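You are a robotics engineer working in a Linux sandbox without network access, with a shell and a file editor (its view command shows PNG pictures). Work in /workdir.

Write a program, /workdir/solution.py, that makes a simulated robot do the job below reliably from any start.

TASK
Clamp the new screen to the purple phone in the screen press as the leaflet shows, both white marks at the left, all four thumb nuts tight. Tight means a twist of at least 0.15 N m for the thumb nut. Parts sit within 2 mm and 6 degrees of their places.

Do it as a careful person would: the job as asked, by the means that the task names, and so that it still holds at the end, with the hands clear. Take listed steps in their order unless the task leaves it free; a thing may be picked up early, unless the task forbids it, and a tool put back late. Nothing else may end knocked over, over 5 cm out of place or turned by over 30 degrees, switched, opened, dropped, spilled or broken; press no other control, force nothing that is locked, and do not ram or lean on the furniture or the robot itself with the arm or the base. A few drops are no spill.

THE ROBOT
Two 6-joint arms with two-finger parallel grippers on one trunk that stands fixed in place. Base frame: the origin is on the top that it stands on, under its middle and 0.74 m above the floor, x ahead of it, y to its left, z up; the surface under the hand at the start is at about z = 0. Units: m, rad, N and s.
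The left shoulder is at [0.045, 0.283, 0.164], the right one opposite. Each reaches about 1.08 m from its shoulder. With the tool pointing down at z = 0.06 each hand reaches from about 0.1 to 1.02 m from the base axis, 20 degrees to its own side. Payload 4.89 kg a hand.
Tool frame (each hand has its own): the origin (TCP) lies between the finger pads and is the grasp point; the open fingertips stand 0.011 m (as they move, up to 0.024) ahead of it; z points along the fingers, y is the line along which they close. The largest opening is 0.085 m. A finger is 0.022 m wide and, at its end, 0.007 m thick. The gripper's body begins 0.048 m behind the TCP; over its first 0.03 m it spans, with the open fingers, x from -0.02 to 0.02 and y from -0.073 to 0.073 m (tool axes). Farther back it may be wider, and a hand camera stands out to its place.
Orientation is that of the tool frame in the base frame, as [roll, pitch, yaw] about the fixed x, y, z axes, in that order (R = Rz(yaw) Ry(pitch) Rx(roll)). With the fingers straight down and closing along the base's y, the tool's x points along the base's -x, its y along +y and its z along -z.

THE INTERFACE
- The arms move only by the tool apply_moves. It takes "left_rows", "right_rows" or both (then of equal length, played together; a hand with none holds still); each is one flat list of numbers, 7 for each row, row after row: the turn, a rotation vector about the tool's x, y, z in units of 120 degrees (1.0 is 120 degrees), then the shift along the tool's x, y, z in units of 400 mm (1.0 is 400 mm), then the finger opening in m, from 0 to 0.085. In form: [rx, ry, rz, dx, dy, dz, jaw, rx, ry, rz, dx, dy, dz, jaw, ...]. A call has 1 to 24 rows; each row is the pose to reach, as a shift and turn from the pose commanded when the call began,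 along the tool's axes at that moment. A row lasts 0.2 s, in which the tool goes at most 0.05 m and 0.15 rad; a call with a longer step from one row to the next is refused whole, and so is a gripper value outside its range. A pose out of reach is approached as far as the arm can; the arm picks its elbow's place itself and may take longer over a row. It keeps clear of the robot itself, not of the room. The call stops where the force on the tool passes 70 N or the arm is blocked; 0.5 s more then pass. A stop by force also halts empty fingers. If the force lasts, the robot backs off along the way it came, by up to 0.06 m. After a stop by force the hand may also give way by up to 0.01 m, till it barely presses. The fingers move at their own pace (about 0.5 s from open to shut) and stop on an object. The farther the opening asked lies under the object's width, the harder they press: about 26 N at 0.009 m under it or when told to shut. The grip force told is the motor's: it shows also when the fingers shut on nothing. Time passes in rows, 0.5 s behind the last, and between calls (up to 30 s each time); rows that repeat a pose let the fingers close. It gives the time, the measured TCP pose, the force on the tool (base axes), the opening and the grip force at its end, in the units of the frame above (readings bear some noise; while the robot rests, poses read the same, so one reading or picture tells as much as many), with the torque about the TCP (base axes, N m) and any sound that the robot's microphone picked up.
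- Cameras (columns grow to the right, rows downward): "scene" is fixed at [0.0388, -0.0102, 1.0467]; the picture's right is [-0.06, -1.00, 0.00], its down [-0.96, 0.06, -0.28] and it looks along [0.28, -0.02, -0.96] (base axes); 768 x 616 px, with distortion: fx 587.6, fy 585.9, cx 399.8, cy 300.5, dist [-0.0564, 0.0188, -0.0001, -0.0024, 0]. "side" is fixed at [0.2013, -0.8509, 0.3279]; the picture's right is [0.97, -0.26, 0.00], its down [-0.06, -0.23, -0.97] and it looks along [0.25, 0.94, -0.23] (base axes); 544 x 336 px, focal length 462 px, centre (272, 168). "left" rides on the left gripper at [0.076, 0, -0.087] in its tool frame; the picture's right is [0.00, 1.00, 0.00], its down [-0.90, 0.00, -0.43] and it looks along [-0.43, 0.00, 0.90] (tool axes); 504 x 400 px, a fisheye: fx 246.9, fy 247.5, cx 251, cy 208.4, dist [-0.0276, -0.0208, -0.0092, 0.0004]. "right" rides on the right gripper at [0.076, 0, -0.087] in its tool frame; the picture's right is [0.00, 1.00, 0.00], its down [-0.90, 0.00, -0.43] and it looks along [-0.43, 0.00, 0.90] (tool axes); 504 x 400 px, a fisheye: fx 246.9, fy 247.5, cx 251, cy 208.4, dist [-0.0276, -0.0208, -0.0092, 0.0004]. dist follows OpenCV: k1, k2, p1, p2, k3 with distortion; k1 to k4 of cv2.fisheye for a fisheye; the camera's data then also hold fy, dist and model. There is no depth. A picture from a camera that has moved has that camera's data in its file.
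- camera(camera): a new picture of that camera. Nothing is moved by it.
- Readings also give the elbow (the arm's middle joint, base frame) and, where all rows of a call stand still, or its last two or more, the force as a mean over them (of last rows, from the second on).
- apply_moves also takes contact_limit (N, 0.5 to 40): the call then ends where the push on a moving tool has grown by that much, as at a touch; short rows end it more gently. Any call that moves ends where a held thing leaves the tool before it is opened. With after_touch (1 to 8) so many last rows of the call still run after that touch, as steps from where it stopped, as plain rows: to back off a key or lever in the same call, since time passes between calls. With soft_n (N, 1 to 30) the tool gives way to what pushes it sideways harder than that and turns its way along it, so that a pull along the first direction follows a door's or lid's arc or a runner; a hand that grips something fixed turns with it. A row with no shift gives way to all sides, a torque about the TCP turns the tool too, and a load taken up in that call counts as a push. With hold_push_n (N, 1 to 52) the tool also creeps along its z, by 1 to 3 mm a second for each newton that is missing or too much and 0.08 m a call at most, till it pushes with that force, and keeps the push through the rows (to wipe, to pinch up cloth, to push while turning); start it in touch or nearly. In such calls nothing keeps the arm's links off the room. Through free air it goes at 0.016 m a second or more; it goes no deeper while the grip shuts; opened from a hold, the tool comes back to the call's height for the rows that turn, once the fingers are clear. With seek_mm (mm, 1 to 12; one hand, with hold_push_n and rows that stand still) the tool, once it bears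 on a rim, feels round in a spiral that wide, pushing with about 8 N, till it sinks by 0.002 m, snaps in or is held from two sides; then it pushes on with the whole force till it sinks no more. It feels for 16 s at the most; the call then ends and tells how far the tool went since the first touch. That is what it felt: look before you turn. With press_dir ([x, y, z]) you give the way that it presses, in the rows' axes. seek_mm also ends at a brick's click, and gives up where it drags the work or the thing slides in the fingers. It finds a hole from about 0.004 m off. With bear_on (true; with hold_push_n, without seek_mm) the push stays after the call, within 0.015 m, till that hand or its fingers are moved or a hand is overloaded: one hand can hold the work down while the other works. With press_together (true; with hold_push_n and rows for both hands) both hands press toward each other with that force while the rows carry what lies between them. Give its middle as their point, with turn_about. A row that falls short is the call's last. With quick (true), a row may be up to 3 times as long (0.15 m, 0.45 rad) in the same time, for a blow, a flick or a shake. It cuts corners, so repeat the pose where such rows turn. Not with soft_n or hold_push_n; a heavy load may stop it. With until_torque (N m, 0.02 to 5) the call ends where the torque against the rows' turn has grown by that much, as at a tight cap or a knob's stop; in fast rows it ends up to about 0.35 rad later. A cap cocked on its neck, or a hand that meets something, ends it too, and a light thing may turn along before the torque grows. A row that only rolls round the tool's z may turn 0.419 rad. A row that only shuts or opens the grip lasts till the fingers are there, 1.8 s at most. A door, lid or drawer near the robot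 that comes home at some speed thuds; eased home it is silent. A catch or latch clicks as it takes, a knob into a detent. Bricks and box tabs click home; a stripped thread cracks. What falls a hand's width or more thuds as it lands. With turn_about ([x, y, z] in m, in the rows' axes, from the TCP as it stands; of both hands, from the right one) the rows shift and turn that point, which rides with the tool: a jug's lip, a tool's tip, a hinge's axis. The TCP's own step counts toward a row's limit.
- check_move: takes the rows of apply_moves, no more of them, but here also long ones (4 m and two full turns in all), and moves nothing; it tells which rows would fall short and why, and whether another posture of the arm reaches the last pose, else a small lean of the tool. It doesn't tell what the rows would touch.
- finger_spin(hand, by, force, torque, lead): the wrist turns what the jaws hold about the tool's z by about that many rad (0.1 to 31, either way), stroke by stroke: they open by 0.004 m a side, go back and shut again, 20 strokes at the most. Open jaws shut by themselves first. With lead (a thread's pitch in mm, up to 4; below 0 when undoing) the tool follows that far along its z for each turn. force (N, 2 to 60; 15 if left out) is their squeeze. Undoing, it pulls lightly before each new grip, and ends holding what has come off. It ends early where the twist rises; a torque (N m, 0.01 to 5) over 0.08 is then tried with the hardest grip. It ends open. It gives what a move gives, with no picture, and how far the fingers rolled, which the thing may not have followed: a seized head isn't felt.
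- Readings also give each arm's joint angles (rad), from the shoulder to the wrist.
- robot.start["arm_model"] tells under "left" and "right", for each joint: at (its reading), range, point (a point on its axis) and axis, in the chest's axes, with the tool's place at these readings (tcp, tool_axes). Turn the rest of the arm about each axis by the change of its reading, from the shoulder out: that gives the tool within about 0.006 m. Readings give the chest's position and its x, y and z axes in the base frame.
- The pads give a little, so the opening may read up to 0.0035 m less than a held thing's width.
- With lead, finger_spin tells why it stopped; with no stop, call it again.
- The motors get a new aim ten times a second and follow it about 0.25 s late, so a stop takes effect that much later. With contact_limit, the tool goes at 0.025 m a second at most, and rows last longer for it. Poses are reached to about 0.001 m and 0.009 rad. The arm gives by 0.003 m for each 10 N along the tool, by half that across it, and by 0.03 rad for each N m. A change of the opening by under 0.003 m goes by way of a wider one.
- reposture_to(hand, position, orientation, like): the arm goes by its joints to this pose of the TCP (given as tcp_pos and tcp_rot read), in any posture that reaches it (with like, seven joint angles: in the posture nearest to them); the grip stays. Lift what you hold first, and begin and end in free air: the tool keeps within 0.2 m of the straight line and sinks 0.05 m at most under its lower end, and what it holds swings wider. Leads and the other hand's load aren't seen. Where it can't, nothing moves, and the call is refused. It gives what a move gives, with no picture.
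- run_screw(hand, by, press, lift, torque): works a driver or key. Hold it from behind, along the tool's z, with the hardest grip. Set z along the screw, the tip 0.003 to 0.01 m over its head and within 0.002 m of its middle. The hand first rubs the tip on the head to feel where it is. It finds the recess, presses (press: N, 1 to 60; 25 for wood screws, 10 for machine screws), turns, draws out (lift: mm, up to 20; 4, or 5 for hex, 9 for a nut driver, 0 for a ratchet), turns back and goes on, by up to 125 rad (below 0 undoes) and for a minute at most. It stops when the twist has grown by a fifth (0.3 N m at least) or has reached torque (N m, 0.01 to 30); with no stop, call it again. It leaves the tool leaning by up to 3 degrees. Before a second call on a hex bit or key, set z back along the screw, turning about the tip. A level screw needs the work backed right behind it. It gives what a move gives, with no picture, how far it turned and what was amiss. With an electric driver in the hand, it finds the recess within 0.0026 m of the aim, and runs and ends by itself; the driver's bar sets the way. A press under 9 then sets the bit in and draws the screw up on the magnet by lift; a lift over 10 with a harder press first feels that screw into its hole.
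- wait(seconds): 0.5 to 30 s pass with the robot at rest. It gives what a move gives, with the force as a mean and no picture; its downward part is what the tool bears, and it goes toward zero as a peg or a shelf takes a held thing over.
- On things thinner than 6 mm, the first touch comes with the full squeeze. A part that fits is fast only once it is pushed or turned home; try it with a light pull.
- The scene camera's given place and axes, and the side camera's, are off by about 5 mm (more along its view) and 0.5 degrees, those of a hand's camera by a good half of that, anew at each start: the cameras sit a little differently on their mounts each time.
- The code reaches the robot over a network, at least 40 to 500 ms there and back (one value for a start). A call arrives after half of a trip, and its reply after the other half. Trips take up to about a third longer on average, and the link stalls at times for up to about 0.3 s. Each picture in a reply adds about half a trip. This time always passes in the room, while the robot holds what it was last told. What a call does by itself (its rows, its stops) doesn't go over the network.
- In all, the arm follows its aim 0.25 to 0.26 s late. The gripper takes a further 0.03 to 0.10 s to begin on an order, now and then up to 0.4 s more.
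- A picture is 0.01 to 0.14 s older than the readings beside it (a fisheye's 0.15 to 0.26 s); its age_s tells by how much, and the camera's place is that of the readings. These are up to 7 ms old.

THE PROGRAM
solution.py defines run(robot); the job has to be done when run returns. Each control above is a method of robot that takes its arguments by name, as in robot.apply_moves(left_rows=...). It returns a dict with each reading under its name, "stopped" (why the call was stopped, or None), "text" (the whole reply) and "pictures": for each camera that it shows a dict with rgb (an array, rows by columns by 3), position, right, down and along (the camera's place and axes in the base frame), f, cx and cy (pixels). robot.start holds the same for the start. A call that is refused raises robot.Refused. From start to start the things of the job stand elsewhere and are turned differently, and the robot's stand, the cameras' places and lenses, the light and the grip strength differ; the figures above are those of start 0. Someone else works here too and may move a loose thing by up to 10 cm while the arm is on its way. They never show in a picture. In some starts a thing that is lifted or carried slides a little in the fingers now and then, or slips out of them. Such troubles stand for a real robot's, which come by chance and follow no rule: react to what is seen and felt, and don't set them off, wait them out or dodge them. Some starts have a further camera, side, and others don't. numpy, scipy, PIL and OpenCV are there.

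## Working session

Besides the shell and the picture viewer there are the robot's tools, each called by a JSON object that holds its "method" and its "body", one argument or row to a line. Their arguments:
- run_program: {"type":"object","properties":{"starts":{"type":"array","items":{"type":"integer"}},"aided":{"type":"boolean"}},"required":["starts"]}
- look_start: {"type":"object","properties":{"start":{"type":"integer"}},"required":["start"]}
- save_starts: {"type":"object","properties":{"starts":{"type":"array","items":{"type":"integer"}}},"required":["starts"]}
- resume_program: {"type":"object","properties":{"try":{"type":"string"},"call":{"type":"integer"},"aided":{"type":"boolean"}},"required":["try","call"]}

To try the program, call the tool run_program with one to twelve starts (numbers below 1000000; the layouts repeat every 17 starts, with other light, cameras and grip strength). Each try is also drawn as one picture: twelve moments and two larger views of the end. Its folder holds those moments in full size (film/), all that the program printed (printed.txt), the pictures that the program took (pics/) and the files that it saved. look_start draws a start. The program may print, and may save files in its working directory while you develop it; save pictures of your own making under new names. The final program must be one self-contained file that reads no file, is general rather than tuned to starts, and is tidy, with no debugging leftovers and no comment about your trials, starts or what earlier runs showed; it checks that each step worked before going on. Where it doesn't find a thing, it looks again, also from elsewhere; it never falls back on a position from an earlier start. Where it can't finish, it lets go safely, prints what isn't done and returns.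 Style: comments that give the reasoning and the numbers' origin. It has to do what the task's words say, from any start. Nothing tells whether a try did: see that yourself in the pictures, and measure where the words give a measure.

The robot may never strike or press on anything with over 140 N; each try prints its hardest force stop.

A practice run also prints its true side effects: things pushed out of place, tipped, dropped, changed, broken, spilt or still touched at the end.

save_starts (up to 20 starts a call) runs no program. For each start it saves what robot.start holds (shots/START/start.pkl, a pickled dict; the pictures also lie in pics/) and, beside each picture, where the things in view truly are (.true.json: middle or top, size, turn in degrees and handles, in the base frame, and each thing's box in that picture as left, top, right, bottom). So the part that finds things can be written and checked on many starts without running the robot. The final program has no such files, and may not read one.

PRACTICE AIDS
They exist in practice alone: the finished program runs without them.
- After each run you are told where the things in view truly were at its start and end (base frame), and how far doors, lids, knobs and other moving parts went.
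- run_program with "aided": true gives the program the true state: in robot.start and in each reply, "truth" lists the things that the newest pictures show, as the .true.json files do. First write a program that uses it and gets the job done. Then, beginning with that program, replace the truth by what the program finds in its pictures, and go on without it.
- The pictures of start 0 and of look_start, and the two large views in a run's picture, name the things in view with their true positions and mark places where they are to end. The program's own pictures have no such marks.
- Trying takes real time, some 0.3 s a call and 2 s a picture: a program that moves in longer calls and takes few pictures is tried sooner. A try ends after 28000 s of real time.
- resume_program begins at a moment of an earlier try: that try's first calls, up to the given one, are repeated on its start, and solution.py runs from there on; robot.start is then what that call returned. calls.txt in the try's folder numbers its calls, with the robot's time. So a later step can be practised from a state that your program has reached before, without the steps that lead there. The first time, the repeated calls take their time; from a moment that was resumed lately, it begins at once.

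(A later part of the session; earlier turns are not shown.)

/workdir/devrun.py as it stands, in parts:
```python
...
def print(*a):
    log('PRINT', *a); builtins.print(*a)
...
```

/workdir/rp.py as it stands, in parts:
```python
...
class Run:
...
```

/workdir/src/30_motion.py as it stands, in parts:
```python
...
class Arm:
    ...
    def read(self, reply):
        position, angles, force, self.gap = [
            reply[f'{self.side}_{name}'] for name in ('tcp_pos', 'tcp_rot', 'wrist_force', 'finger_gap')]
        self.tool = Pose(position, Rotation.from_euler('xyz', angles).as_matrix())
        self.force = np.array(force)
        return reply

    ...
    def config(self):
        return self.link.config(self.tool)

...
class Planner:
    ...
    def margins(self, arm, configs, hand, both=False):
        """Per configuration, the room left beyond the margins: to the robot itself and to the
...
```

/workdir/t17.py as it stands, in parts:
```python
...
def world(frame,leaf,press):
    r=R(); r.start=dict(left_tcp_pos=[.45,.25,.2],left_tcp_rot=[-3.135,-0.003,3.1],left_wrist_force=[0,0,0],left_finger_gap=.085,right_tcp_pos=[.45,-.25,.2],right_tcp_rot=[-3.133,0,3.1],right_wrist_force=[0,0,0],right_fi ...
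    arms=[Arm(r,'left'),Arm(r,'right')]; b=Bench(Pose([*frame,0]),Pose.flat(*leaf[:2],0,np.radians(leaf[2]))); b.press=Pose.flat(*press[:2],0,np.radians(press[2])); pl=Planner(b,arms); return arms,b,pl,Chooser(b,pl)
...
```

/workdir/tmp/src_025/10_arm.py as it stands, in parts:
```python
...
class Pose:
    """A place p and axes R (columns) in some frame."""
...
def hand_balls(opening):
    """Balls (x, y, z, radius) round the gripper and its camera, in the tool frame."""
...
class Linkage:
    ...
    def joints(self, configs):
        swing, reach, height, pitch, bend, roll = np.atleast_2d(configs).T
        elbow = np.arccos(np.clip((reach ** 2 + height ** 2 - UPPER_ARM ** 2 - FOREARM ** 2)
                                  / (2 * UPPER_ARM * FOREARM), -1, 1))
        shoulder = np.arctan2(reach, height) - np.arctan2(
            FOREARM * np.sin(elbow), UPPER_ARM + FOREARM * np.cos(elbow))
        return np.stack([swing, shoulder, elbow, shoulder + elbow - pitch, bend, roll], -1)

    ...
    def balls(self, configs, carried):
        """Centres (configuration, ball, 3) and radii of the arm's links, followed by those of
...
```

```bash
cd /workdir && export OMP_NUM_THREADS=1; sed -n 1170,1192p runs/026_start22/log.txt | cut -c1-420; grep -c "leant" runs/02[3-6]*/log.txt | grep -v ":0"; cat > t18.py <<'E'
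from rp import *
from t17 import world
r=Run('026_start22')
arms,b,pl,ch=world((.335,-.050),(.502,-.024,-1),(.321,-.046,-100)); L=arms[0]
for i in (181,182,230,231):
    n,name,o,c,t=r.P[i]; L.read(o); print(i,n,name,o['left_tcp_pos'],o['left_joint angles'],o['left_elbow'],'model',L.link.joints(L.config))
for p,e in (([.1806,.2651,.1203],[-3.142,-0.004,0]),([.1849,.2572,.1096],[-2.983,0.047,0.384])):
    pose=Pose(p,Rotation.from_euler('xyz',e).as_matrix()); cfg=L.link.config(pose); print(cfg,L.link.joints(cfg),pl.margins(L,cfg,hand_balls(.085)))
    c,rad=L.link.balls(cfg,hand_balls(.085)); print('elbow balls',c[0][16:20],'max y',(c[0][3:,1]+rad[3:]).max(), 'wrist',c[0][28])
E
python3 t18.py
```

```text
#779 camera left pic 179
  search bar [370. 399.] [244, 238, 53]0.28 [538, 249, 56]0.28 [497, 236, 43]0.28 [528, 251, 53]0.28 [349, 230, 41]0.28 [388, 231, 63]0.28
  examine (1.9s) bar none
#780 t=1759.4 apply l n=13  p=[217.9, 264.5, 119.6] r=[3.14, -0.347, -3.14] F=[0.4, 0.4, -0.3] T=[0.01, -0.01, -0.03] gap=0.0851 0.2  {"left joints allow a turn about the tool's z of": [3.142, -2.967]}
#781 t=1760.8 wait l n=0 {'seconds': 0.5} p=[218.0, 264.6, 119.6] r=[3.14, -0.347, -3.142] F=[-0.2, 0.1, -1.0] T=[-0.02, 0.04, 0.0] gap=0.0851 0.0  
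#782 camera left pic 180
#783 t=1767.5 apply l n=22  p=[246.4, 254.2, 117.6] r=[-3.124, 0.042, 0.38] F=[-0.7, -0.1, -0.5] T=[-0.03, -0.01, -0.03] gap=0.0851 0.1  {"left joints allow a turn about the tool's z of": [0.349, -5.585]}
#784 t=1769.0 apply l n=3  p=[250.0, 251.8, 120.7] r=[-3.141, -0.003, -0.003] F=[-0.2, -0.7, 0.3] T=[-0.01, 0.02, 0.04] gap=0.0851 0.2  {"left joints allow a turn about the tool's z of": [0.0, -5.934]}
#785 t=1770.4 apply l n=2  p=[180.4, 265.2, 120.2] r=[3.14, -0.011, -0.002] F=[0.9, 0.8, -0.3] T=[0.0, 0.02, -0.02] gap=0.0851 0.1  {"left joints allow a turn about the tool's z of": [0.0, -0.698]}
#786 t=1771.8 wait l n=0 {'seconds': 0.5} p=[180.6, 265.1, 120.3] r=[-3.142, -0.004, 0.0] F=[0.7, -0.1, -0.3] T=[0.03, 0.01, -0.04] gap=0.0851 0.1  
#787 camera left pic 181
#788 t=1774.6 apply l n=15  p=[184.9, 257.2, 109.6] r=[-2.983, 0.047, 0.384] F=[0.5, -0.3, 0.1] T=[0.02, 0.02, 0.01] gap=0.0851 0.1 stopped in row 5 (left hand): the arm was blocked; the commanded pose is now the measured one {"left joints allow a turn about the tool's z of": [0.524, -5.411], 'the left forearm leant on something, up to 44 N': '', 'stops so far': 1, 'stopped in row 5 (left hand)': 'the arm was blocked
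#789 t=1775.9 apply l n=4  p=[185.9, 256.9, 110.5] r=[-2.981, 0.04, 0.41] F=[-0.2, 0.9, 0.0] T=[-0.01, 0.02, 0.02] gap=0.0851 0.1 stopped in row 2 (left hand): the arm was blocked (forearm on something outside); the commanded pose is now the measured one {"left joints allow a turn about the tool's z of": [0.524, -5.411], 'the left forearm leant on something, up to 55 N': '', 'hardest press of base, trunk or arm so fa
PRINT Trouble: the left arm was blocked
== recover 
== fit bar
#790 t=1777.4 wait l n=0 {'seconds': 0.5} p=[186.0, 256.9, 110.5] r=[-2.981, 0.04, 0.409] F=[0.0, 0.1, 0.1] T=[-0.02, 0.01, -0.01] gap=0.0851 0.1  {'the left forearm leant on something, up to 18 N': '', 'hardest press of base, trunk or arm so far': '48 N', 'stops so far': 2}
#791 camera scene pic 182
  notice (2.5s) nut[53, -31]0.51 nut[291, 30]0.51 buffer[336, 87]1.00 nut[265, -122]0.55 buffer[453, 202]1.00 nut[372, -3]0.56 nut[452, -130]1.00 nut[469, -175]0.97 buffer[548, 307]1.00 nut[514, -371]0.99 buffer[422, 354]1.00 nut[473, -297]0.94 nut[573, -425]0.64 nut[167, 245]0.63 nut[551, -449]0.61 nut[129, -285]0.54 nut[209, 223]0.50
#792 t=1786.0 apply r n=18  p=[153.5, -32.6, 222.4] r=[3.137, 0.001, 2.155] F=[-0.3, 0.1, 0.6] T=[0.05, 0.0, 0.0] gap=0.0855 0.1  {"right joints allow a turn about the tool's z of": [1.047, -4.887], 'the left forearm leant on something, up to 17 N': '', 'hardest press of base, trunk or arm so far': '48 N', 'stops so far': 2}
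#793 t=1787.6 apply r n=3  p=[102.8, 43.0, 219.9] r=[-3.137, 0.004, 2.354] F=[0.0, -0.7, 0.2] T=[-0.05, 0.04, -0.03] gap=0.0855 0.1  {"right joints allow a turn about the tool's z of": [1.047, -4.887], 'the left forearm leant on something, up to 18 N': '', 'hardest press of base, trunk or arm so far': '48 N', 'stops so far': 2}
#794 t=1789.0 wait r n=0 {'seconds': 0.5} p=[103.1, 42.6, 219.9] r=[-3.138, -0.002, 2.353] F=[0.3, -0.4, 0.5] T=[0.0, -0.02, -0.03] gap=0.0855 0.1  {'the left forearm leant on something, up to 17 N': '', 'hardest press of base, trunk or arm so far': '48 N', 'stops so far': 2}
#795 camera right pic 183
runs/024_start15/log.txt:87
runs/026_start22/log.txt:23
181 787 left [0.1806, 0.2651, 0.1203] [0.159, -0.953, 0.0, 2.648, 1.698, 1.571, -2.983] [-0.2834, 0.4686, 0.4115] model [[ 0.16 -0.95  2.65  1.7   1.57 -2.98]]
182 791 scene [0.186, 0.2569, 0.1105] [0.337, -0.658, 0.0, 2.587, 1.789, 1.662, -2.393] [-0.1882, 0.4975, 0.5013] model [[ 0.34 -0.66  2.59  1.79  1.66 -2.39]]
230 962 left [0.1785, 0.2655, 0.1191] [0.154, -0.967, 0.0, 2.653, 1.691, 1.569, -2.988] [-0.2874, 0.4671, 0.4055] model [[ 0.15 -0.97  2.65  1.69  1.57 -2.99]]
231 971 scene [0.1833, 0.2596, 0.1207] [0.319, -0.703, 0.0, 2.573, 1.738, 1.655, -2.44] [-0.2021, 0.5009, 0.4886] model [[ 0.32 -0.7   2.57  1.74  1.65 -2.44]]
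[ 0.16  0.04  0.2  -0.    1.57 -2.98] [[ 0.16 -0.95  2.65  1.7   1.57 -2.98]] (array([0.01]), array([-1.]))
elbow balls [[-0.31  0.32  0.41]
 [-0.3   0.39  0.41]
 [-0.28  0.46  0.41]
 [-0.28  0.47  0.41]] max y 0.526760400286689 wrist [0.1  0.41 0.36]
[ 0.34  0.11  0.2   0.14  1.66 -2.42] [[ 0.34 -0.66  2.59  1.79  1.66 -2.42]] (array([0.02]), array([-0.02]))
elbow balls [[-0.24  0.36  0.5 ]
 [-0.21  0.43  0.5 ]
 [-0.19  0.5   0.5 ]
 [-0.19  0.5   0.5 ]] max y 0.5584755398614359 wrist [0.16 0.38 0.36]
```

```bash
cd /workdir && n=$(grep -n "leant" runs/024_start15/log.txt | head -1 | cut -d: -f1); sed -n "$((n-4)),$((n+1))p" runs/024_start15/log.txt | cut -c1-330; for s in 86 90 91 17; do echo "---- $s"; n=$(grep -n "fingers shut to" runs/026_start$s/log.txt | head -1 | cut -d: -f1); sed -n "$((n-11)),$((n))p" runs/026_start$s/log.txt | cut -c1-170; tail -n +$n runs/026_start$s/log.txt | grep -m2 -E "examine|search" | cut -c1-200; done
```

```text
#587 t=894.5 apply l n=2  p=[463.8, 521.5, 61.8] r=[3.141, 0.799, -0.754] F=[0.8, 0.5, -0.5] T=[0.0, -0.01, -0.02] gap=0.0701 0.1  {"left joints allow a turn about the tool's z of": [5.411, -0.698]}
#588 t=895.5 apply l n=1  p=[463.8, 521.6, 82.0] r=[-3.14, 0.798, -0.754] F=[1.1, 0.2, 0.2] T=[-0.02, 0.01, 0.0] gap=0.0701 0.1  {"left joints allow a turn about the tool's z of": [5.411, -0.698]}
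#589 t=896.8 wait l n=0 {'seconds': 0.5} p=[463.6, 521.5, 82.0] r=[3.141, 0.799, -0.754] F=[0.6, 0.2, -1.1] T=[-0.03, 0.02, -0.02] gap=0.0701 0.1  
#590 camera left pic 51
#591 t=900.4 apply l n=11  p=[461.6, 521.7, 45.8] r=[-3.14, -0.201, -0.782] F=[0.1, -0.6, -1.1] T=[-0.02, -0.05, 0.02] gap=0.0701 0.1 stopped in row 11 (left hand): the arm was blocked; the commanded pose is now the measured one {"left joints allow a turn about the tool's z of": [4.712, -1.396], 'the left forearm leant on someth
#592 t=901.7 apply l n=4 {'contact_limit': 6} p=[463.4, 520.6, 43.3] r=[-3.136, -0.22, -0.787] F=[-0.4, -0.2, 0.3] T=[-0.01, 0.0, 0.0] gap=0.0701 0.0 stopped in row 3 (left hand): the arm was blocked (forearm on something outside); the commanded pose is now the measured one {"left joints allow a turn about the tool's z of": [4.7
---- 86
#237 camera right pic 40
  notice (0.1s) nut[44, 82]0.51 buffer[145, 20]1.00
  measure buffer 0.01 d=[0.6, 0.1, -0.0] [0.0, 0.0, -0.0] share 1.00 at [145.8, 20.4, -0.0] -0.0 tilt 0.0 | true [0.2, -0.4, 0.0] yaw 64.0 tilt 0
  picking (0.9s) buffer 0.35 right lean -0.00 roll -0.00 open 0.032 at [-0.   0.  21.7] direct True
#238 t=409.6 apply r n=1  p=[144.6, 21.1, 114.9] r=[3.138, -0.005, -0.395] F=[0.1, -0.8, -0.6] T=[0.01, 0.02, -0.01] gap=0.0321 0.1  {"right joints allow a turn about the
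#239 t=413.2 apply r n=15 {'contact_limit': 6} p=[145.0, 22.7, 42.1] r=[3.14, 0.004, -0.394] F=[-0.4, -0.6, -0.1] T=[0.01, 0.0, 0.01] gap=0.0321 0.0  {"right joints allow
#240 t=414.1 apply r n=1  p=[146.2, 21.1, 39.9] r=[3.14, 0.004, -0.394] F=[0.8, -0.2, -0.3] T=[-0.01, 0.01, 0.03] gap=0.0321 0.1  {"right joints allow a turn about the to
#241 t=415.5 apply r n=4 {'contact_limit': 6} p=[146.1, 19.0, 26.7] r=[3.14, 0.004, -0.394] F=[-0.2, 0.3, 0.4] T=[0.01, -0.02, 0.04] gap=0.0321 0.1  {"right joints allow 
#242 t=416.3 apply r n=1  p=[146.3, 19.8, 27.0] r=[3.14, 0.004, -0.394] F=[0.1, -0.3, 0.6] T=[-0.01, 0.01, 0.02] gap=0.0321 0.0  {"right joints allow a turn about the too
#243 t=417.7 apply r n=2  p=[146.2, 19.8, 27.0] r=[-3.14, -0.004, -0.394] F=[-0.8, 0.0, 0.5] T=[0.0, -0.01, 0.03] gap=0.0 20.2  {"right joints allow a turn about the tool
#244 t=418.9 apply r n=2  p=[146.2, 19.8, 26.9] r=[-3.14, -0.004, -0.394] F=[-0.8, 0.7, -0.4] T=[0.01, -0.06, 0.01] gap=0.0322 0.0  {"right joints allow a turn about the 
PRINT Trouble: the fingers shut to 0.0000 m, which is not the width of the buffer
  search buffer [146.  20.] [223, 69, 5]0.93 [-20, 36, 29]0.28 [-13, -13, 41]0.28 [-11, 39, 29]0.28 [58, -7, 27]0.28 [-5, -19, 41]0.28
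  search buffer [223.  69.] [223, 69, 4]0.95 [379, 151, 56]0.38 [384, 159, 52]0.37 [375, 44, 53]0.36 [391, 51, 26]0.33 [390, 36, 39]0.32
---- 90
#372 t=837.3 wait r n=0 {'seconds': 0.5} p=[453.6, -128.6, 113.5] r=[3.138, 0.005, 2.753] F=[0.2, -0.6, -1.4] T=[0.0, 0.02, -0.03] gap=0.0393 0.0  
#373 camera right pic 63
  notice (0.1s) nut[453, -130]1.00
  measure nut 0.01 d=[0.8, -0.4, 0.0] [0.0, 0.0, 0.0] share 1.00 at [453.9, -129.9, 0.0] 0.0 tilt 0.0 | true [0.1, -0.1, -0.0] yaw 84.0 tilt 0
  picking (0.6s) nut 0.09 right lean 0.00 roll -0.00 open 0.039 at [-0.  0. 20.] direct True
#374 t=839.0 apply r n=1  p=[453.4, -129.5, 116.6] r=[-3.137, -0.004, 2.752] F=[0.4, 0.0, 0.1] T=[-0.02, -0.02, -0.04] gap=0.0393 0.1  {"right joints allow a turn about t
#375 t=842.6 apply r n=15 {'contact_limit': 6} p=[455.8, -130.2, 46.2] r=[-3.14, 0.0, 2.744] F=[0.2, -0.1, -0.3] T=[-0.02, 0.02, 0.04] gap=0.0393 0.1  {"right joints allo
#376 t=843.4 apply r n=1  p=[453.6, -130.7, 45.0] r=[3.141, 0.002, 2.744] F=[0.4, 0.1, 0.6] T=[0.0, 0.01, 0.01] gap=0.0393 0.1  {"right joints allow a turn about the tool
#377 t=845.0 apply r n=5 {'contact_limit': 6} p=[453.8, -129.8, 26.9] r=[-3.14, 0.0, 2.744] F=[0.2, -0.5, -0.2] T=[0.01, -0.01, 0.0] gap=0.0393 0.0  {"right joints allow 
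#378 t=846.2 apply r n=2  p=[453.8, -129.9, 26.9] r=[-3.14, 0.0, 2.753] F=[-0.1, -0.2, -0.1] T=[0.0, -0.01, 0.0] gap=0.0 25.7  {"right joints allow a turn about the tool'
#379 t=847.5 apply r n=2  p=[453.8, -129.8, 26.9] r=[-3.14, 0.0, 2.753] F=[-0.2, -1.0, -0.3] T=[0.0, 0.0, 0.02] gap=0.0389 0.1  {"right joints allow a turn about the tool
PRINT Trouble: the fingers shut to 0.0000 m, which is not the width of the nut
  search nut [ 454. -130.] [443, -51, 6]0.89 [375, -19, 64]0.82 [342, -115, 22]0.71 [363, -90, 69]0.69 [320, -117, 18]0.63 [366, 15, 34]0.49
  search nut [443. -52.] [441, -52, 11]0.90 [360, -90, 65]0.84 [345, -113, 29]0.67 [365, 14, 22]0.58 [297, -120, 12]0.52 [317, -122, 16]0.50
---- 91
#349 t=591.4 apply l n=5  p=[420.3, -36.9, 117.2] r=[-3.141, -0.003, -1.967] F=[0.7, 0.3, 0.0] T=[-0.02, 0.0, 0.0] gap=0.0386 0.0  {"left joints allow a turn about the to
#350 t=592.5 wait l n=0 {'seconds': 0.5} p=[420.4, -36.3, 117.6] r=[-3.136, -0.005, -1.967] F=[0.2, -0.1, 0.4] T=[0.0, 0.07, 0.04] gap=0.0386 0.0  
#351 camera left pic 62
  notice (0.1s) nut[428, 52]0.58 nut[422, -38]1.00 nut[504, -70]0.86 nut[490, 30]0.63
  measure nut 0.01 d=[0.5, 1.3, 0.0] [0.0, -0.0, 0.0] share 0.92 at [422.1, -36.8, 0.0] 0.0 tilt 0.0 | true [-0.1, -0.2, -0.0] yaw -29.0 tilt 0
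  picking (0.4s) nut 0.04 left lean -0.00 roll 0.00 open 0.039 at [-0. -0. 20.] direct True
#352 t=594.2 apply l n=1  p=[422.8, -37.5, 114.1] r=[3.138, -0.002, -1.967] F=[-0.3, 0.2, -1.0] T=[0.01, 0.04, 0.02] gap=0.0386 0.1  {"left joints allow a turn about the 
#353 t=597.6 apply l n=14 {'contact_limit': 6} p=[422.0, -36.4, 44.9] r=[3.138, -0.002, -1.958] F=[-0.6, 0.3, 0.1] T=[0.04, 0.03, 0.0] gap=0.0386 0.0  {"left joints allow
#354 t=599.2 apply l n=5 {'contact_limit': 6} p=[422.3, -36.4, 26.2] r=[3.141, 0.007, -1.967] F=[0.2, -0.4, -0.3] T=[0.04, 0.01, 0.0] gap=0.0386 0.0  {"left joints allow 
#355 t=600.6 apply l n=2  p=[422.4, -36.5, 26.5] r=[3.141, 0.007, -1.967] F=[0.3, -0.4, -0.1] T=[0.02, -0.02, 0.02] gap=0.0001 22.8  {"left joints allow a turn about the 
#356 t=602.1 apply l n=2  p=[422.4, -36.5, 26.5] r=[3.141, 0.007, -1.967] F=[-0.1, -0.2, 0.7] T=[0.01, 0.01, 0.01] gap=0.0387 0.2  {"left joints allow a turn about the to
PRINT Trouble: the fingers shut to 0.0001 m, which is not the width of the nut
  search nut [422. -37.] [472, -24, 5]0.88 [491, 30, 8]0.85 [366, 25, 18]0.77 [404, 24, 21]0.74 [508, -70, 10]0.70 [353, 26, 4]0.69
  examine (2.9s) nut [471.8, -23.7, -0.1] -136.4 tilt 0.0 askew False | true [0.2, -0.3, 0.1] yaw -30.0 tilt 0
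---- 17
  search nut [ 436. -314.] [437, -314, 10]0.83 [541, -190, -2]0.28 [342, -447, 32]0.28 [446, -461, 50]0.28 [559, -165, 32]0.28 [407, -450, 11]0.28
  pin nut g=0.000 [436.3, -314.0, -0.1] -83.8 tilt 0.0 share 0.99 steady True | true [-0.3, 0.0, 0.1] yaw 161.0 tilt 0
  examine (3.1s) nut [436.3, -314.0, -0.1] -83.8 tilt 0.0 askew False | true [-0.3, 0.0, 0.1] yaw 161.0 tilt 0
  picking (1.5s) nut 0.72 right lean -0.00 roll -0.00 open 0.039 at [-0. -0. 20.] direct True
#849 t=1683.1 apply r n=1  p=[435.7, -314.2, 114.9] r=[3.14, 0.002, -2.246] F=[-0.3, 0.8, -0.4] T=[0.05, 0.02, 0.02] gap=0.0395 0.2  {"right joints allow a turn about the
#850 t=1686.7 apply r n=15 {'contact_limit': 6} p=[436.6, -313.5, 44.5] r=[3.14, 0.002, -2.246] F=[0.6, 0.4, 0.1] T=[0.0, -0.02, -0.02] gap=0.0395 0.0  {"right joints all
#851 t=1688.2 apply r n=5 {'contact_limit': 6} p=[437.4, -313.7, 27.4] r=[-3.139, -0.005, -2.246] F=[-0.6, 0.4, -0.2] T=[0.01, -0.03, 0.02] gap=0.0395 0.1  {"right joints
#852 t=1689.0 apply r n=1  p=[435.5, -313.8, 27.3] r=[-3.139, -0.003, -2.246] F=[0.0, -0.8, -0.2] T=[-0.02, 0.02, -0.04] gap=0.0395 0.0  {"right joints allow a turn about
#853 t=1689.8 apply r n=1  p=[436.1, -314.6, 27.3] r=[-3.139, -0.005, -2.246] F=[0.6, -0.5, 0.3] T=[-0.01, 0.01, 0.0] gap=0.0395 0.0  {"right joints allow a turn about th
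#854 t=1691.1 apply r n=2  p=[436.1, -314.6, 27.2] r=[-3.139, -0.005, -2.246] F=[0.5, -0.1, -0.5] T=[0.02, -0.01, 0.03] gap=0.0 23.7  {"right joints allow a turn about th
#855 t=1692.5 apply r n=2  p=[436.1, -314.6, 27.2] r=[-3.139, -0.005, -2.246] F=[-0.5, -0.8, 0.1] T=[-0.01, -0.02, 0.0] gap=0.0386 0.1  {"right joints allow a turn about 
PRINT Trouble: the fingers shut to 0.0000 m, which is not the width of the nut
  search nut [ 436. -314.] [474, -257, 10]0.86 [280, -404, 56]0.28 [367, -410, 37]0.28 [571, -171, 24]0.28 [432, -407, 44]0.28 [556, -176, 50]0.28
  search nut [ 473. -257.] [473, -257, 11]0.82 [530, -190, 10]0.28 [591, -101, 26]0.28 [561, -108, 27]0.28 [389, -392, 1]0.28 [540, -173, 26]0.28
```

```bash
cd /workdir && n=$(grep -n "turning a nut was stopped" runs/026_start91/log.txt | head -1 | cut -d: -f1); sed -n "$((n-22)),$((n+22))p" runs/026_start91/log.txt | cut -c1-200; tail -n +$n runs/026_start91/log.txt | grep -m3 -E "examine" | cut -c1-200
```

```text
#369 t=625.1 apply l n=15 {'contact_limit': 6} p=[472.0, -22.9, 44.4] r=[-3.14, -0.003, 0.763] F=[0.8, 0.4, -0.3] T=[-0.02, 0.02, -0.01] gap=0.0391 0.1  {"left joints allow a turn about the tool's z o
#370 t=626.7 apply l n=5 {'contact_limit': 6} p=[471.4, -24.6, 27.0] r=[-3.138, 0.005, 0.763] F=[-0.3, 0.3, 0.4] T=[0.01, -0.01, 0.0] gap=0.0391 0.0  {"left joints allow a turn about the tool's z of":
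#371 t=627.5 apply l n=1  p=[472.8, -23.5, 27.2] r=[-3.14, 0.007, 0.763] F=[0.4, 0.6, 0.6] T=[-0.01, -0.02, 0.0] gap=0.0391 0.0  {"left joints allow a turn about the tool's z of": [1.222, -4.712]}
#372 t=628.3 apply l n=1  p=[471.8, -22.6, 27.3] r=[-3.14, -0.002, 0.763] F=[0.4, -0.7, 0.2] T=[0.0, 0.04, -0.02] gap=0.0391 0.0  {"left joints allow a turn about the tool's z of": [1.222, -4.712]}
#373 t=629.2 apply l n=1  p=[471.7, -24.1, 25.9] r=[-3.14, -0.002, 0.763] F=[0.0, 0.4, 0.1] T=[0.0, 0.01, -0.01] gap=0.0391 0.1  {"left joints allow a turn about the tool's z of": [1.222, -4.712]}
#374 t=630.0 apply l n=1  p=[471.8, -24.2, 26.0] r=[-3.14, -0.002, 0.763] F=[-0.2, 0.2, 0.2] T=[0.0, 0.0, -0.01] gap=0.0391 0.0  {"left joints allow a turn about the tool's z of": [1.222, -4.712]}
#375 t=631.2 apply l n=2  p=[471.8, -24.2, 26.1] r=[-3.14, -0.002, 0.763] F=[0.4, -0.6, -0.1] T=[-0.01, -0.01, -0.01] gap=0.0244 28.9  {"left joints allow a turn about the tool's z of": [1.222, -4.712
#376 t=632.4 wait l n=0 {'seconds': 0.5} p=[471.8, -24.2, 26.1] r=[-3.14, -0.002, 0.763] F=[0.1, -0.2, 0.2] T=[0.0, 0.01, 0.04] gap=0.0244 28.9  
#377 camera left pic 66
#378 t=634.1 apply l n=4  p=[471.4, -23.0, 38.4] r=[-3.14, -0.002, 0.763] F=[0.0, 0.7, -1.5] T=[-0.01, 0.0, 0.02] gap=0.0244 29.3  {"left joints allow a turn about the tool's z of": [1.222, -4.712]}
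#379 t=635.5 apply l n=4  p=[472.7, -24.8, 116.1] r=[-3.138, -0.002, 0.763] F=[-1.2, 0.1, 0.1] T=[0.0, 0.0, 0.02] gap=0.0244 29.4  {"left joints allow a turn about the tool's z of": [1.222, -4.712]}
#380 t=637.0 apply l n=3  p=[428.5, 58.4, 114.2] r=[3.136, 0.002, 1.023] F=[0.2, -0.2, -0.7] T=[-0.01, 0.03, -0.01] gap=0.0244 29.0  {"left joints allow a turn about the tool's z of": [1.396, -4.538]}
#381 t=638.3 apply l n=2 {'contact_limit': 6} p=[427.0, 58.4, 98.0] r=[3.138, 0.0, 1.032] F=[-0.7, 0.4, 0.7] T=[0.0, 0.0, 0.03] gap=0.0244 29.0  {"left joints allow a turn about the tool's z of": [1.3
#382 t=639.4 wait l n=0 {'seconds': 0.5} p=[427.0, 58.4, 98.1] r=[3.138, 0.0, 1.03] F=[0.5, -0.7, -0.5] T=[0.01, -0.02, 0.01] gap=0.0244 29.1  
#383 camera left pic 67
  measure filled press 0.0015 d=[0.1, 0.2, 0.0] [-0.0, 0.0, -3.0] share 0.98 at [383.2, 95.0, -0.0] -91.2 tilt 0.0 | true [-0.2, -1.0, 0.0] yaw -91.0 tilt 0
#384 t=640.6 apply l n=1 {'contact_limit': 6} p=[429.3, 57.2, 92.8] r=[-3.138, -0.003, 1.032] F=[-0.7, -1.4, -0.8] T=[0.0, -0.02, 0.03] gap=0.0244 28.5  {"left joints allow a turn about the tool's z o
#385 t=641.4 apply l n=1  p=[428.6, 57.9, 92.9] r=[-3.138, -0.002, 1.03] F=[0.2, -0.8, 0.8] T=[0.0, 0.02, 0.02] gap=0.0244 29.0  {"left joints allow a turn about the tool's z of": [1.396, -4.538]}
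#386 t=643.6 apply l n=14 {'soft_n': 1.5, 'contact_limit': 4} p=[428.5, 57.3, 86.0] r=[-3.135, -0.004, 1.032] F=[1.0, -1.4, -2.2] T=[0.01, 0.07, -0.03] gap=0.0241 29.3 stopped in row 8 (left hand): th
  lower (0.0s) 4.8 miss [0.2, 0.3, 4.8]
#387 t=661.2 finge l n=0 {'hand': 'left', 'by': 25.761059759436304, 'torque': 0.07, 'lead': 1.0} p=[430.7, 63.6, 89.6] r=[3.137, -0.003, 3.121] F=[1.0, 0.4, -0.5] T=[0.04, -0.05, 0.01] gap=0.0001 24.1
   TEXT fingers rolled: 1.047 | strokes: 1 | stopped: the grip shut on nothing
PRINT Trouble: turning a nut was stopped (the grip shut on nothing)
== recover 
#388 t=662.5 apply l n=2  p=[430.7, 63.6, 89.6] r=[3.137, -0.003, 3.121] F=[-0.2, -0.5, -0.2] T=[0.03, -0.02, 0.0] gap=0.0389 0.1  {"left joints allow a turn about the tool's z of": [3.491, -2.443]}
#389 t=663.7 apply l n=3  p=[430.0, 62.7, 101.9] r=[3.137, -0.003, 3.121] F=[-0.4, 0.3, -0.2] T=[-0.01, 0.01, 0.05] gap=0.0389 0.0  {"left joints allow a turn about the tool's z of": [3.491, -2.443]}
#390 t=664.5 apply l n=1  p=[430.9, 64.3, 115.3] r=[3.138, -0.003, 3.121] F=[0.4, -0.2, 0.2] T=[-0.03, -0.03, -0.01] gap=0.0389 0.1  {"left joints allow a turn about the tool's z of": [3.491, -2.443]}
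== fit nut
#391 t=665.7 apply l n=2  p=[429.0, 57.8, 115.2] r=[3.14, 0.0, 2.988] F=[-0.7, -0.3, -0.8] T=[-0.02, 0.02, 0.0] gap=0.0389 0.0  {"left joints allow a turn about the tool's z of": [3.316, -2.618]}
#392 t=666.8 wait l n=0 {'seconds': 0.5} p=[429.0, 58.0, 115.2] r=[3.14, 0.0, 2.99] F=[0.1, 0.1, 0.2] T=[0.0, 0.0, -0.04] gap=0.0389 0.1  
#393 camera left pic 68
  measure filled press 0.0015 d=[-0.2, -0.4, 0.0] [0.0, 0.0, -2.0] share 0.94 at [382.8, 95.2, -0.0] -91.3 tilt 0.0 | true [0.2, -0.2, 0.0] yaw -91.0 tilt 0
  measure nut 0.0007 d=[-0.0, -0.5, -4.1] [0.0, 0.0, 0.0] share 0.14 at [427.5, 58.4, 52.9] -121.3 tilt 0.0 | true [-21.5, 28.6, -17.9] yaw 174.0 tilt 180
  seated (0.0s) nut [-0.3, -0.4, -2.1] share 0.14
PRINT Trouble: the nut doesn't show in its place
== recover 
== fit nut
#394 t=668.6 apply l n=2  p=[427.4, 58.0, 118.8] r=[3.14, 0.0, -3.14] F=[0.9, 0.5, -0.2] T=[-0.02, -0.02, 0.01] gap=0.0847 0.0  {"left joints allow a turn about the tool's z of": [3.491, -2.443]}
#395 t=669.7 wait l n=0 {'seconds': 0.5} p=[427.4, 58.0, 118.7] r=[3.14, 0.0, -3.14] F=[0.2, -0.2, 0.1] T=[-0.01, 0.02, -0.01] gap=0.0847 0.1  
#396 camera left pic 69
#397 t=673.3 apply l n=13  p=[428.5, 57.9, 120.6] r=[-3.14, 0.001, 1.567] F=[-0.1, 0.1, 0.6] T=[-0.01, 0.0, 0.0] gap=0.0847 0.1  {"left joints allow a turn about the tool's z of": [1.92, -4.014]}
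#398 t=674.4 wait l n=0 {'seconds': 0.5} p=[428.5, 57.9, 120.6] r=[-3.14, 0.002, 1.569] F=[-0.2, 0.7, 0.4] T=[-0.01, 0.01, 0.02] gap=0.0847 0.0  
#399 camera left pic 70
#400 t=679.7 apply l n=22  p=[427.4, 58.7, 119.8] r=[3.14, 0.003, -1.946] F=[0.6, -0.3, -0.2] T=[-0.01, 0.03, -0.01] gap=0.0847 0.0  {"left joints allow a turn about the tool's z of": [4.712, -1.222]}
#401 t=680.9 apply l n=3  p=[427.5, 57.7, 120.0] r=[-3.138, -0.002, -1.567] F=[-0.1, -1.1, 0.5] T=[0.02, 0.01, -0.01] gap=0.0847 0.0  {"left joints allow a turn about the tool's z of": [5.061, -0.873]
  examine (3.6s) nut [406.3, 87.4, 49.1] 1.6 tilt 180.0 askew True | true [-0.3, -0.4, -0.1] yaw 174.0 tilt 180
  examine (3.8s) nut [269.2, 99.5, 12.4] 135.1 tilt 90.0 askew True | true [-0.2, 0.5, 0.6] yaw -45.0 tilt 90
  examine (2.9s) nut [264.9, 89.9, -0.1] 50.5 tilt 0.0 askew False | true [0.1, 0.1, 0.1] yaw 38.0 tilt 0
```

```bash
cd /workdir && for s in 88 94; do n=$(grep -n "edges aren't" runs/026_start$s/log.txt | head -1 | cut -d: -f1); sed -n "$((n-7)),$((n))p" runs/026_start$s/log.txt | grep -v "apply\|wait"| cut -c1-200; tail -n +$n runs/026_start$s/log.txt | grep -m3 -E "examine|pin|search" | cut -c1-200; done; echo; n=$(grep -n "screen is no longer" runs/026_start26/log.txt | head -1 | cut -d: -f1); m=$(grep -n "screen slipped" runs/026_start26/log.txt | head -1 | cut -d: -f1); sed -n "$((n-7)),$((m))p" runs/026_start26/log.txt | grep -v "apply\|wait"| cut -c1-170 | head -70
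```

```text
#51 camera left pic 11
  notice (1.9s) buffer[467, 176]1.00 nut[321, 150]0.52 screen[383, 292]0.82 buffer[488, 315]1.00
  measure screen 0.01 d=[2.4, -0.1, -0.0] [-0.0, 0.0, -2.0] share 0.80 at [382.4, 289.9, 12.0] -90.1 tilt 0.0 | true [-0.4, -4.9, -0.0] yaw -90.0 tilt 0
  measure screen mark 0.001 d=[0.3, 0.0, 0.0] [-0.0, 0.0, 0.0] share 0.41 at [382.4, 289.5, 12.0] -90.1 tilt 0.0 | true [-0.4, -4.5, -0.0] yaw -90.0 tilt 0
  measure screen mark 0.001 d=[0.0, 0.0, 0.0] [0.0, 0.0, 0.0] share 0.00 at [382.4, 289.9, 12.0] 89.9 tilt 0.0 | true [-0.4, -4.9, -0.0] yaw -90.0 tilt 0
PRINT Trouble: the screen's edges aren't those of one that lies flat
  search screen [382. 290.] [382, 287, 12]0.65 [347, 133, -4]0.28 [503, 179, 49]0.28 [539, 226, 47]0.28 [521, 135, 45]0.28 [564, 157, 44]0.28
  pin screen g=0.012 [382.1, 285.1, 11.8] 89.9 tilt 0.0 share 0.97 steady True | true [-0.1, -0.1, 0.2] yaw -90.0 tilt 0
  examine (4.7s) screen [382.1, 285.1, 11.8] -90.1 tilt 0.0 askew False | true [-0.1, -0.1, 0.2] yaw -90.0 tilt 0
#51 camera left pic 11
  notice (1.9s) screen[382, 292]0.89 buffer[329, 402]1.00
  measure screen 0.01 d=[2.5, 0.7, -0.0] [-0.0, 0.0, -2.0] share 0.78 at [382.3, 289.0, 12.0] -90.1 tilt 0.0 | true [-0.3, -4.0, -0.0] yaw -90.0 tilt 0
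  measure screen mark 0.001 d=[0.0, 0.2, -0.0] [-0.0, -0.0, -0.0] share 0.45 at [382.5, 289.0, 12.0] -90.1 tilt 0.0 | true [-0.5, -4.0, -0.0] yaw -90.0 tilt 0
  measure screen mark 0.001 d=[0.0, 0.0, 0.0] [0.0, 0.0, 0.0] share 0.00 at [382.3, 289.0, 12.0] 89.9 tilt 0.0 | true [-0.3, -4.0, -0.0] yaw -90.0 tilt 0
PRINT Trouble: the screen's edges aren't those of one that lies flat
  search screen [382. 289.] [383, 285, 12]0.68 [313, 162, 21]0.33 [524, 450, 61]0.28 [492, 130, 67]0.28 [494, 165, 57]0.28 [536, 112, 31]0.28
  pin screen g=0.012 [382.2, 284.9, 11.9] 89.9 tilt 0.0 share 0.97 steady True | true [-0.2, 0.1, 0.1] yaw -90.0 tilt 0
  examine (4.8s) screen [382.2, 284.9, 11.9] -90.1 tilt 0.0 askew False | true [-0.2, 0.1, 0.1] yaw -90.0 tilt 0

  seated (0.0s) phone [-0.4, -0.3, 0.2] share 1.00
== fit screen
  picking (0.0s) screen 0.12 left lean 0.00 roll -0.00 open 0.070 at [ 0.   0.  16.8] direct True
#113 camera left pic 21
  notice (1.7s) plate[384, 302]0.83 buffer[329, 401]1.00
PRINT Trouble: the screen is no longer where it was seen
== recover 
== fit screen
#115 camera scene pic 22
  notice (5.3s) nut[297, 17]0.61 bar[252, -62]0.90 buffer[466, -9]0.72 nut[452, 85]1.00 nut[265, 145]0.50 plate[384, 302]0.83 buffer[260, 396]1.00 buffer[329, 401]1.00 pl
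#118 camera left pic 23
  notice (1.9s) plate[384, 301]0.85 buffer[331, 402]1.00
#121 camera left pic 24
  notice (1.8s) nut[265, 145]0.50 plate[385, 299]0.80
#124 camera left pic 25
  notice (1.7s) buffer[329, 404]0.98
#127 camera left pic 26
  notice (2.6s) 
#130 camera left pic 27
  notice (1.4s) 
#133 camera right pic 28
  notice (1.8s) nut[297, 17]0.61 nut[452, 85]1.00 bar[254, -61]0.93 buffer[469, -10]1.00 nut[472, -59]0.97
#136 camera left pic 29
  notice (2.2s) 
#139 camera left pic 30
  notice (1.2s) 
#142 camera right pic 31
  notice (2.3s) 
#145 camera right pic 32
  notice (1.4s) bar[106, -73]0.95 buffer[180, 36]0.97 nut[11, -55]0.52
#148 camera right pic 33
  notice (1.6s) plate[381, -187]0.80 pad[289, -183]0.92 nut[496, -205]0.98
#151 camera right pic 34
  notice (2.2s) nut[497, -206]1.00 nut[539, -259]1.00
#154 camera right pic 35
  notice (1.2s) 
PRINT Trouble: a screen can't be found
== recover 
== fit screen
#157 camera left pic 36
#160 camera left pic 37
#164 camera left pic 38
  search screen [376. 285.] [384, 298, 12]0.73 [305, 150, 11]0.44 [546, 224, 45]0.28 [523, 201, 41]0.28 [539, 134, 60]0.28 [545, 175, 65]0.28
  pin screen g=0.012 [383.9, 297.8, 12.0] 86.2 tilt 0.0 share 0.88 steady True | true [0.1, 0.2, 0.0] yaw -93.0 tilt 0
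  measure screen mark 0.001 d=[0.0, 0.0, 0.0] [0.0, 0.0, 0.0] share 0.00 at [383.9, 297.8, 12.0] 86.2 tilt 0.0 | true [0.1, 0.2, 0.0] yaw -93.0 tilt 0
  measure screen mark 0.001 d=[0.0, -0.1, 0.0] [0.0, 0.0, 0.0] share 0.98 at [383.8, 297.7, 12.0] -93.8 tilt 0.0 | true [0.2, 0.3, 0.0] yaw -93.0 tilt 0
  pin screen g=0.022 [304.4, 148.8, 22.0] 43.2 tilt 0.0 share 0.22 steady False | true [79.6, 149.2, -10.0] yaw -93.0 tilt 0
  examine (3.3s) screen [383.9, 297.8, 12.0] -93.8 tilt 0.0 askew False | true [0.1, 0.2, 0.0] yaw -93.0 tilt 0
  picking (0.1s) screen 0.15 left lean -0.00 roll 0.00 open 0.070 at [ 0.   0.  16.8] direct True
#173 camera left pic 39
  measure screen 0.002 d=[1.2, 0.0, 0.7] [0.0, -2.0, 1.0] share 0.94 at [383.9, 296.6, 12.7] -93.8 tilt 0.1 | true [0.1, 1.4, -0.7] yaw -94.0 tilt 0
  measure screen 0.008 d=[1.1, 0.1, 1.1] [4.0, 3.0, 2.0] share 0.92 at [383.9, 296.7, 13.1] -93.8 tilt 0.4 | true [0.1, 1.3, -1.1] yaw -94.0 tilt 0
INJECT screen 0.121
PRINT Trouble: the screen slipped out of the fingers
```

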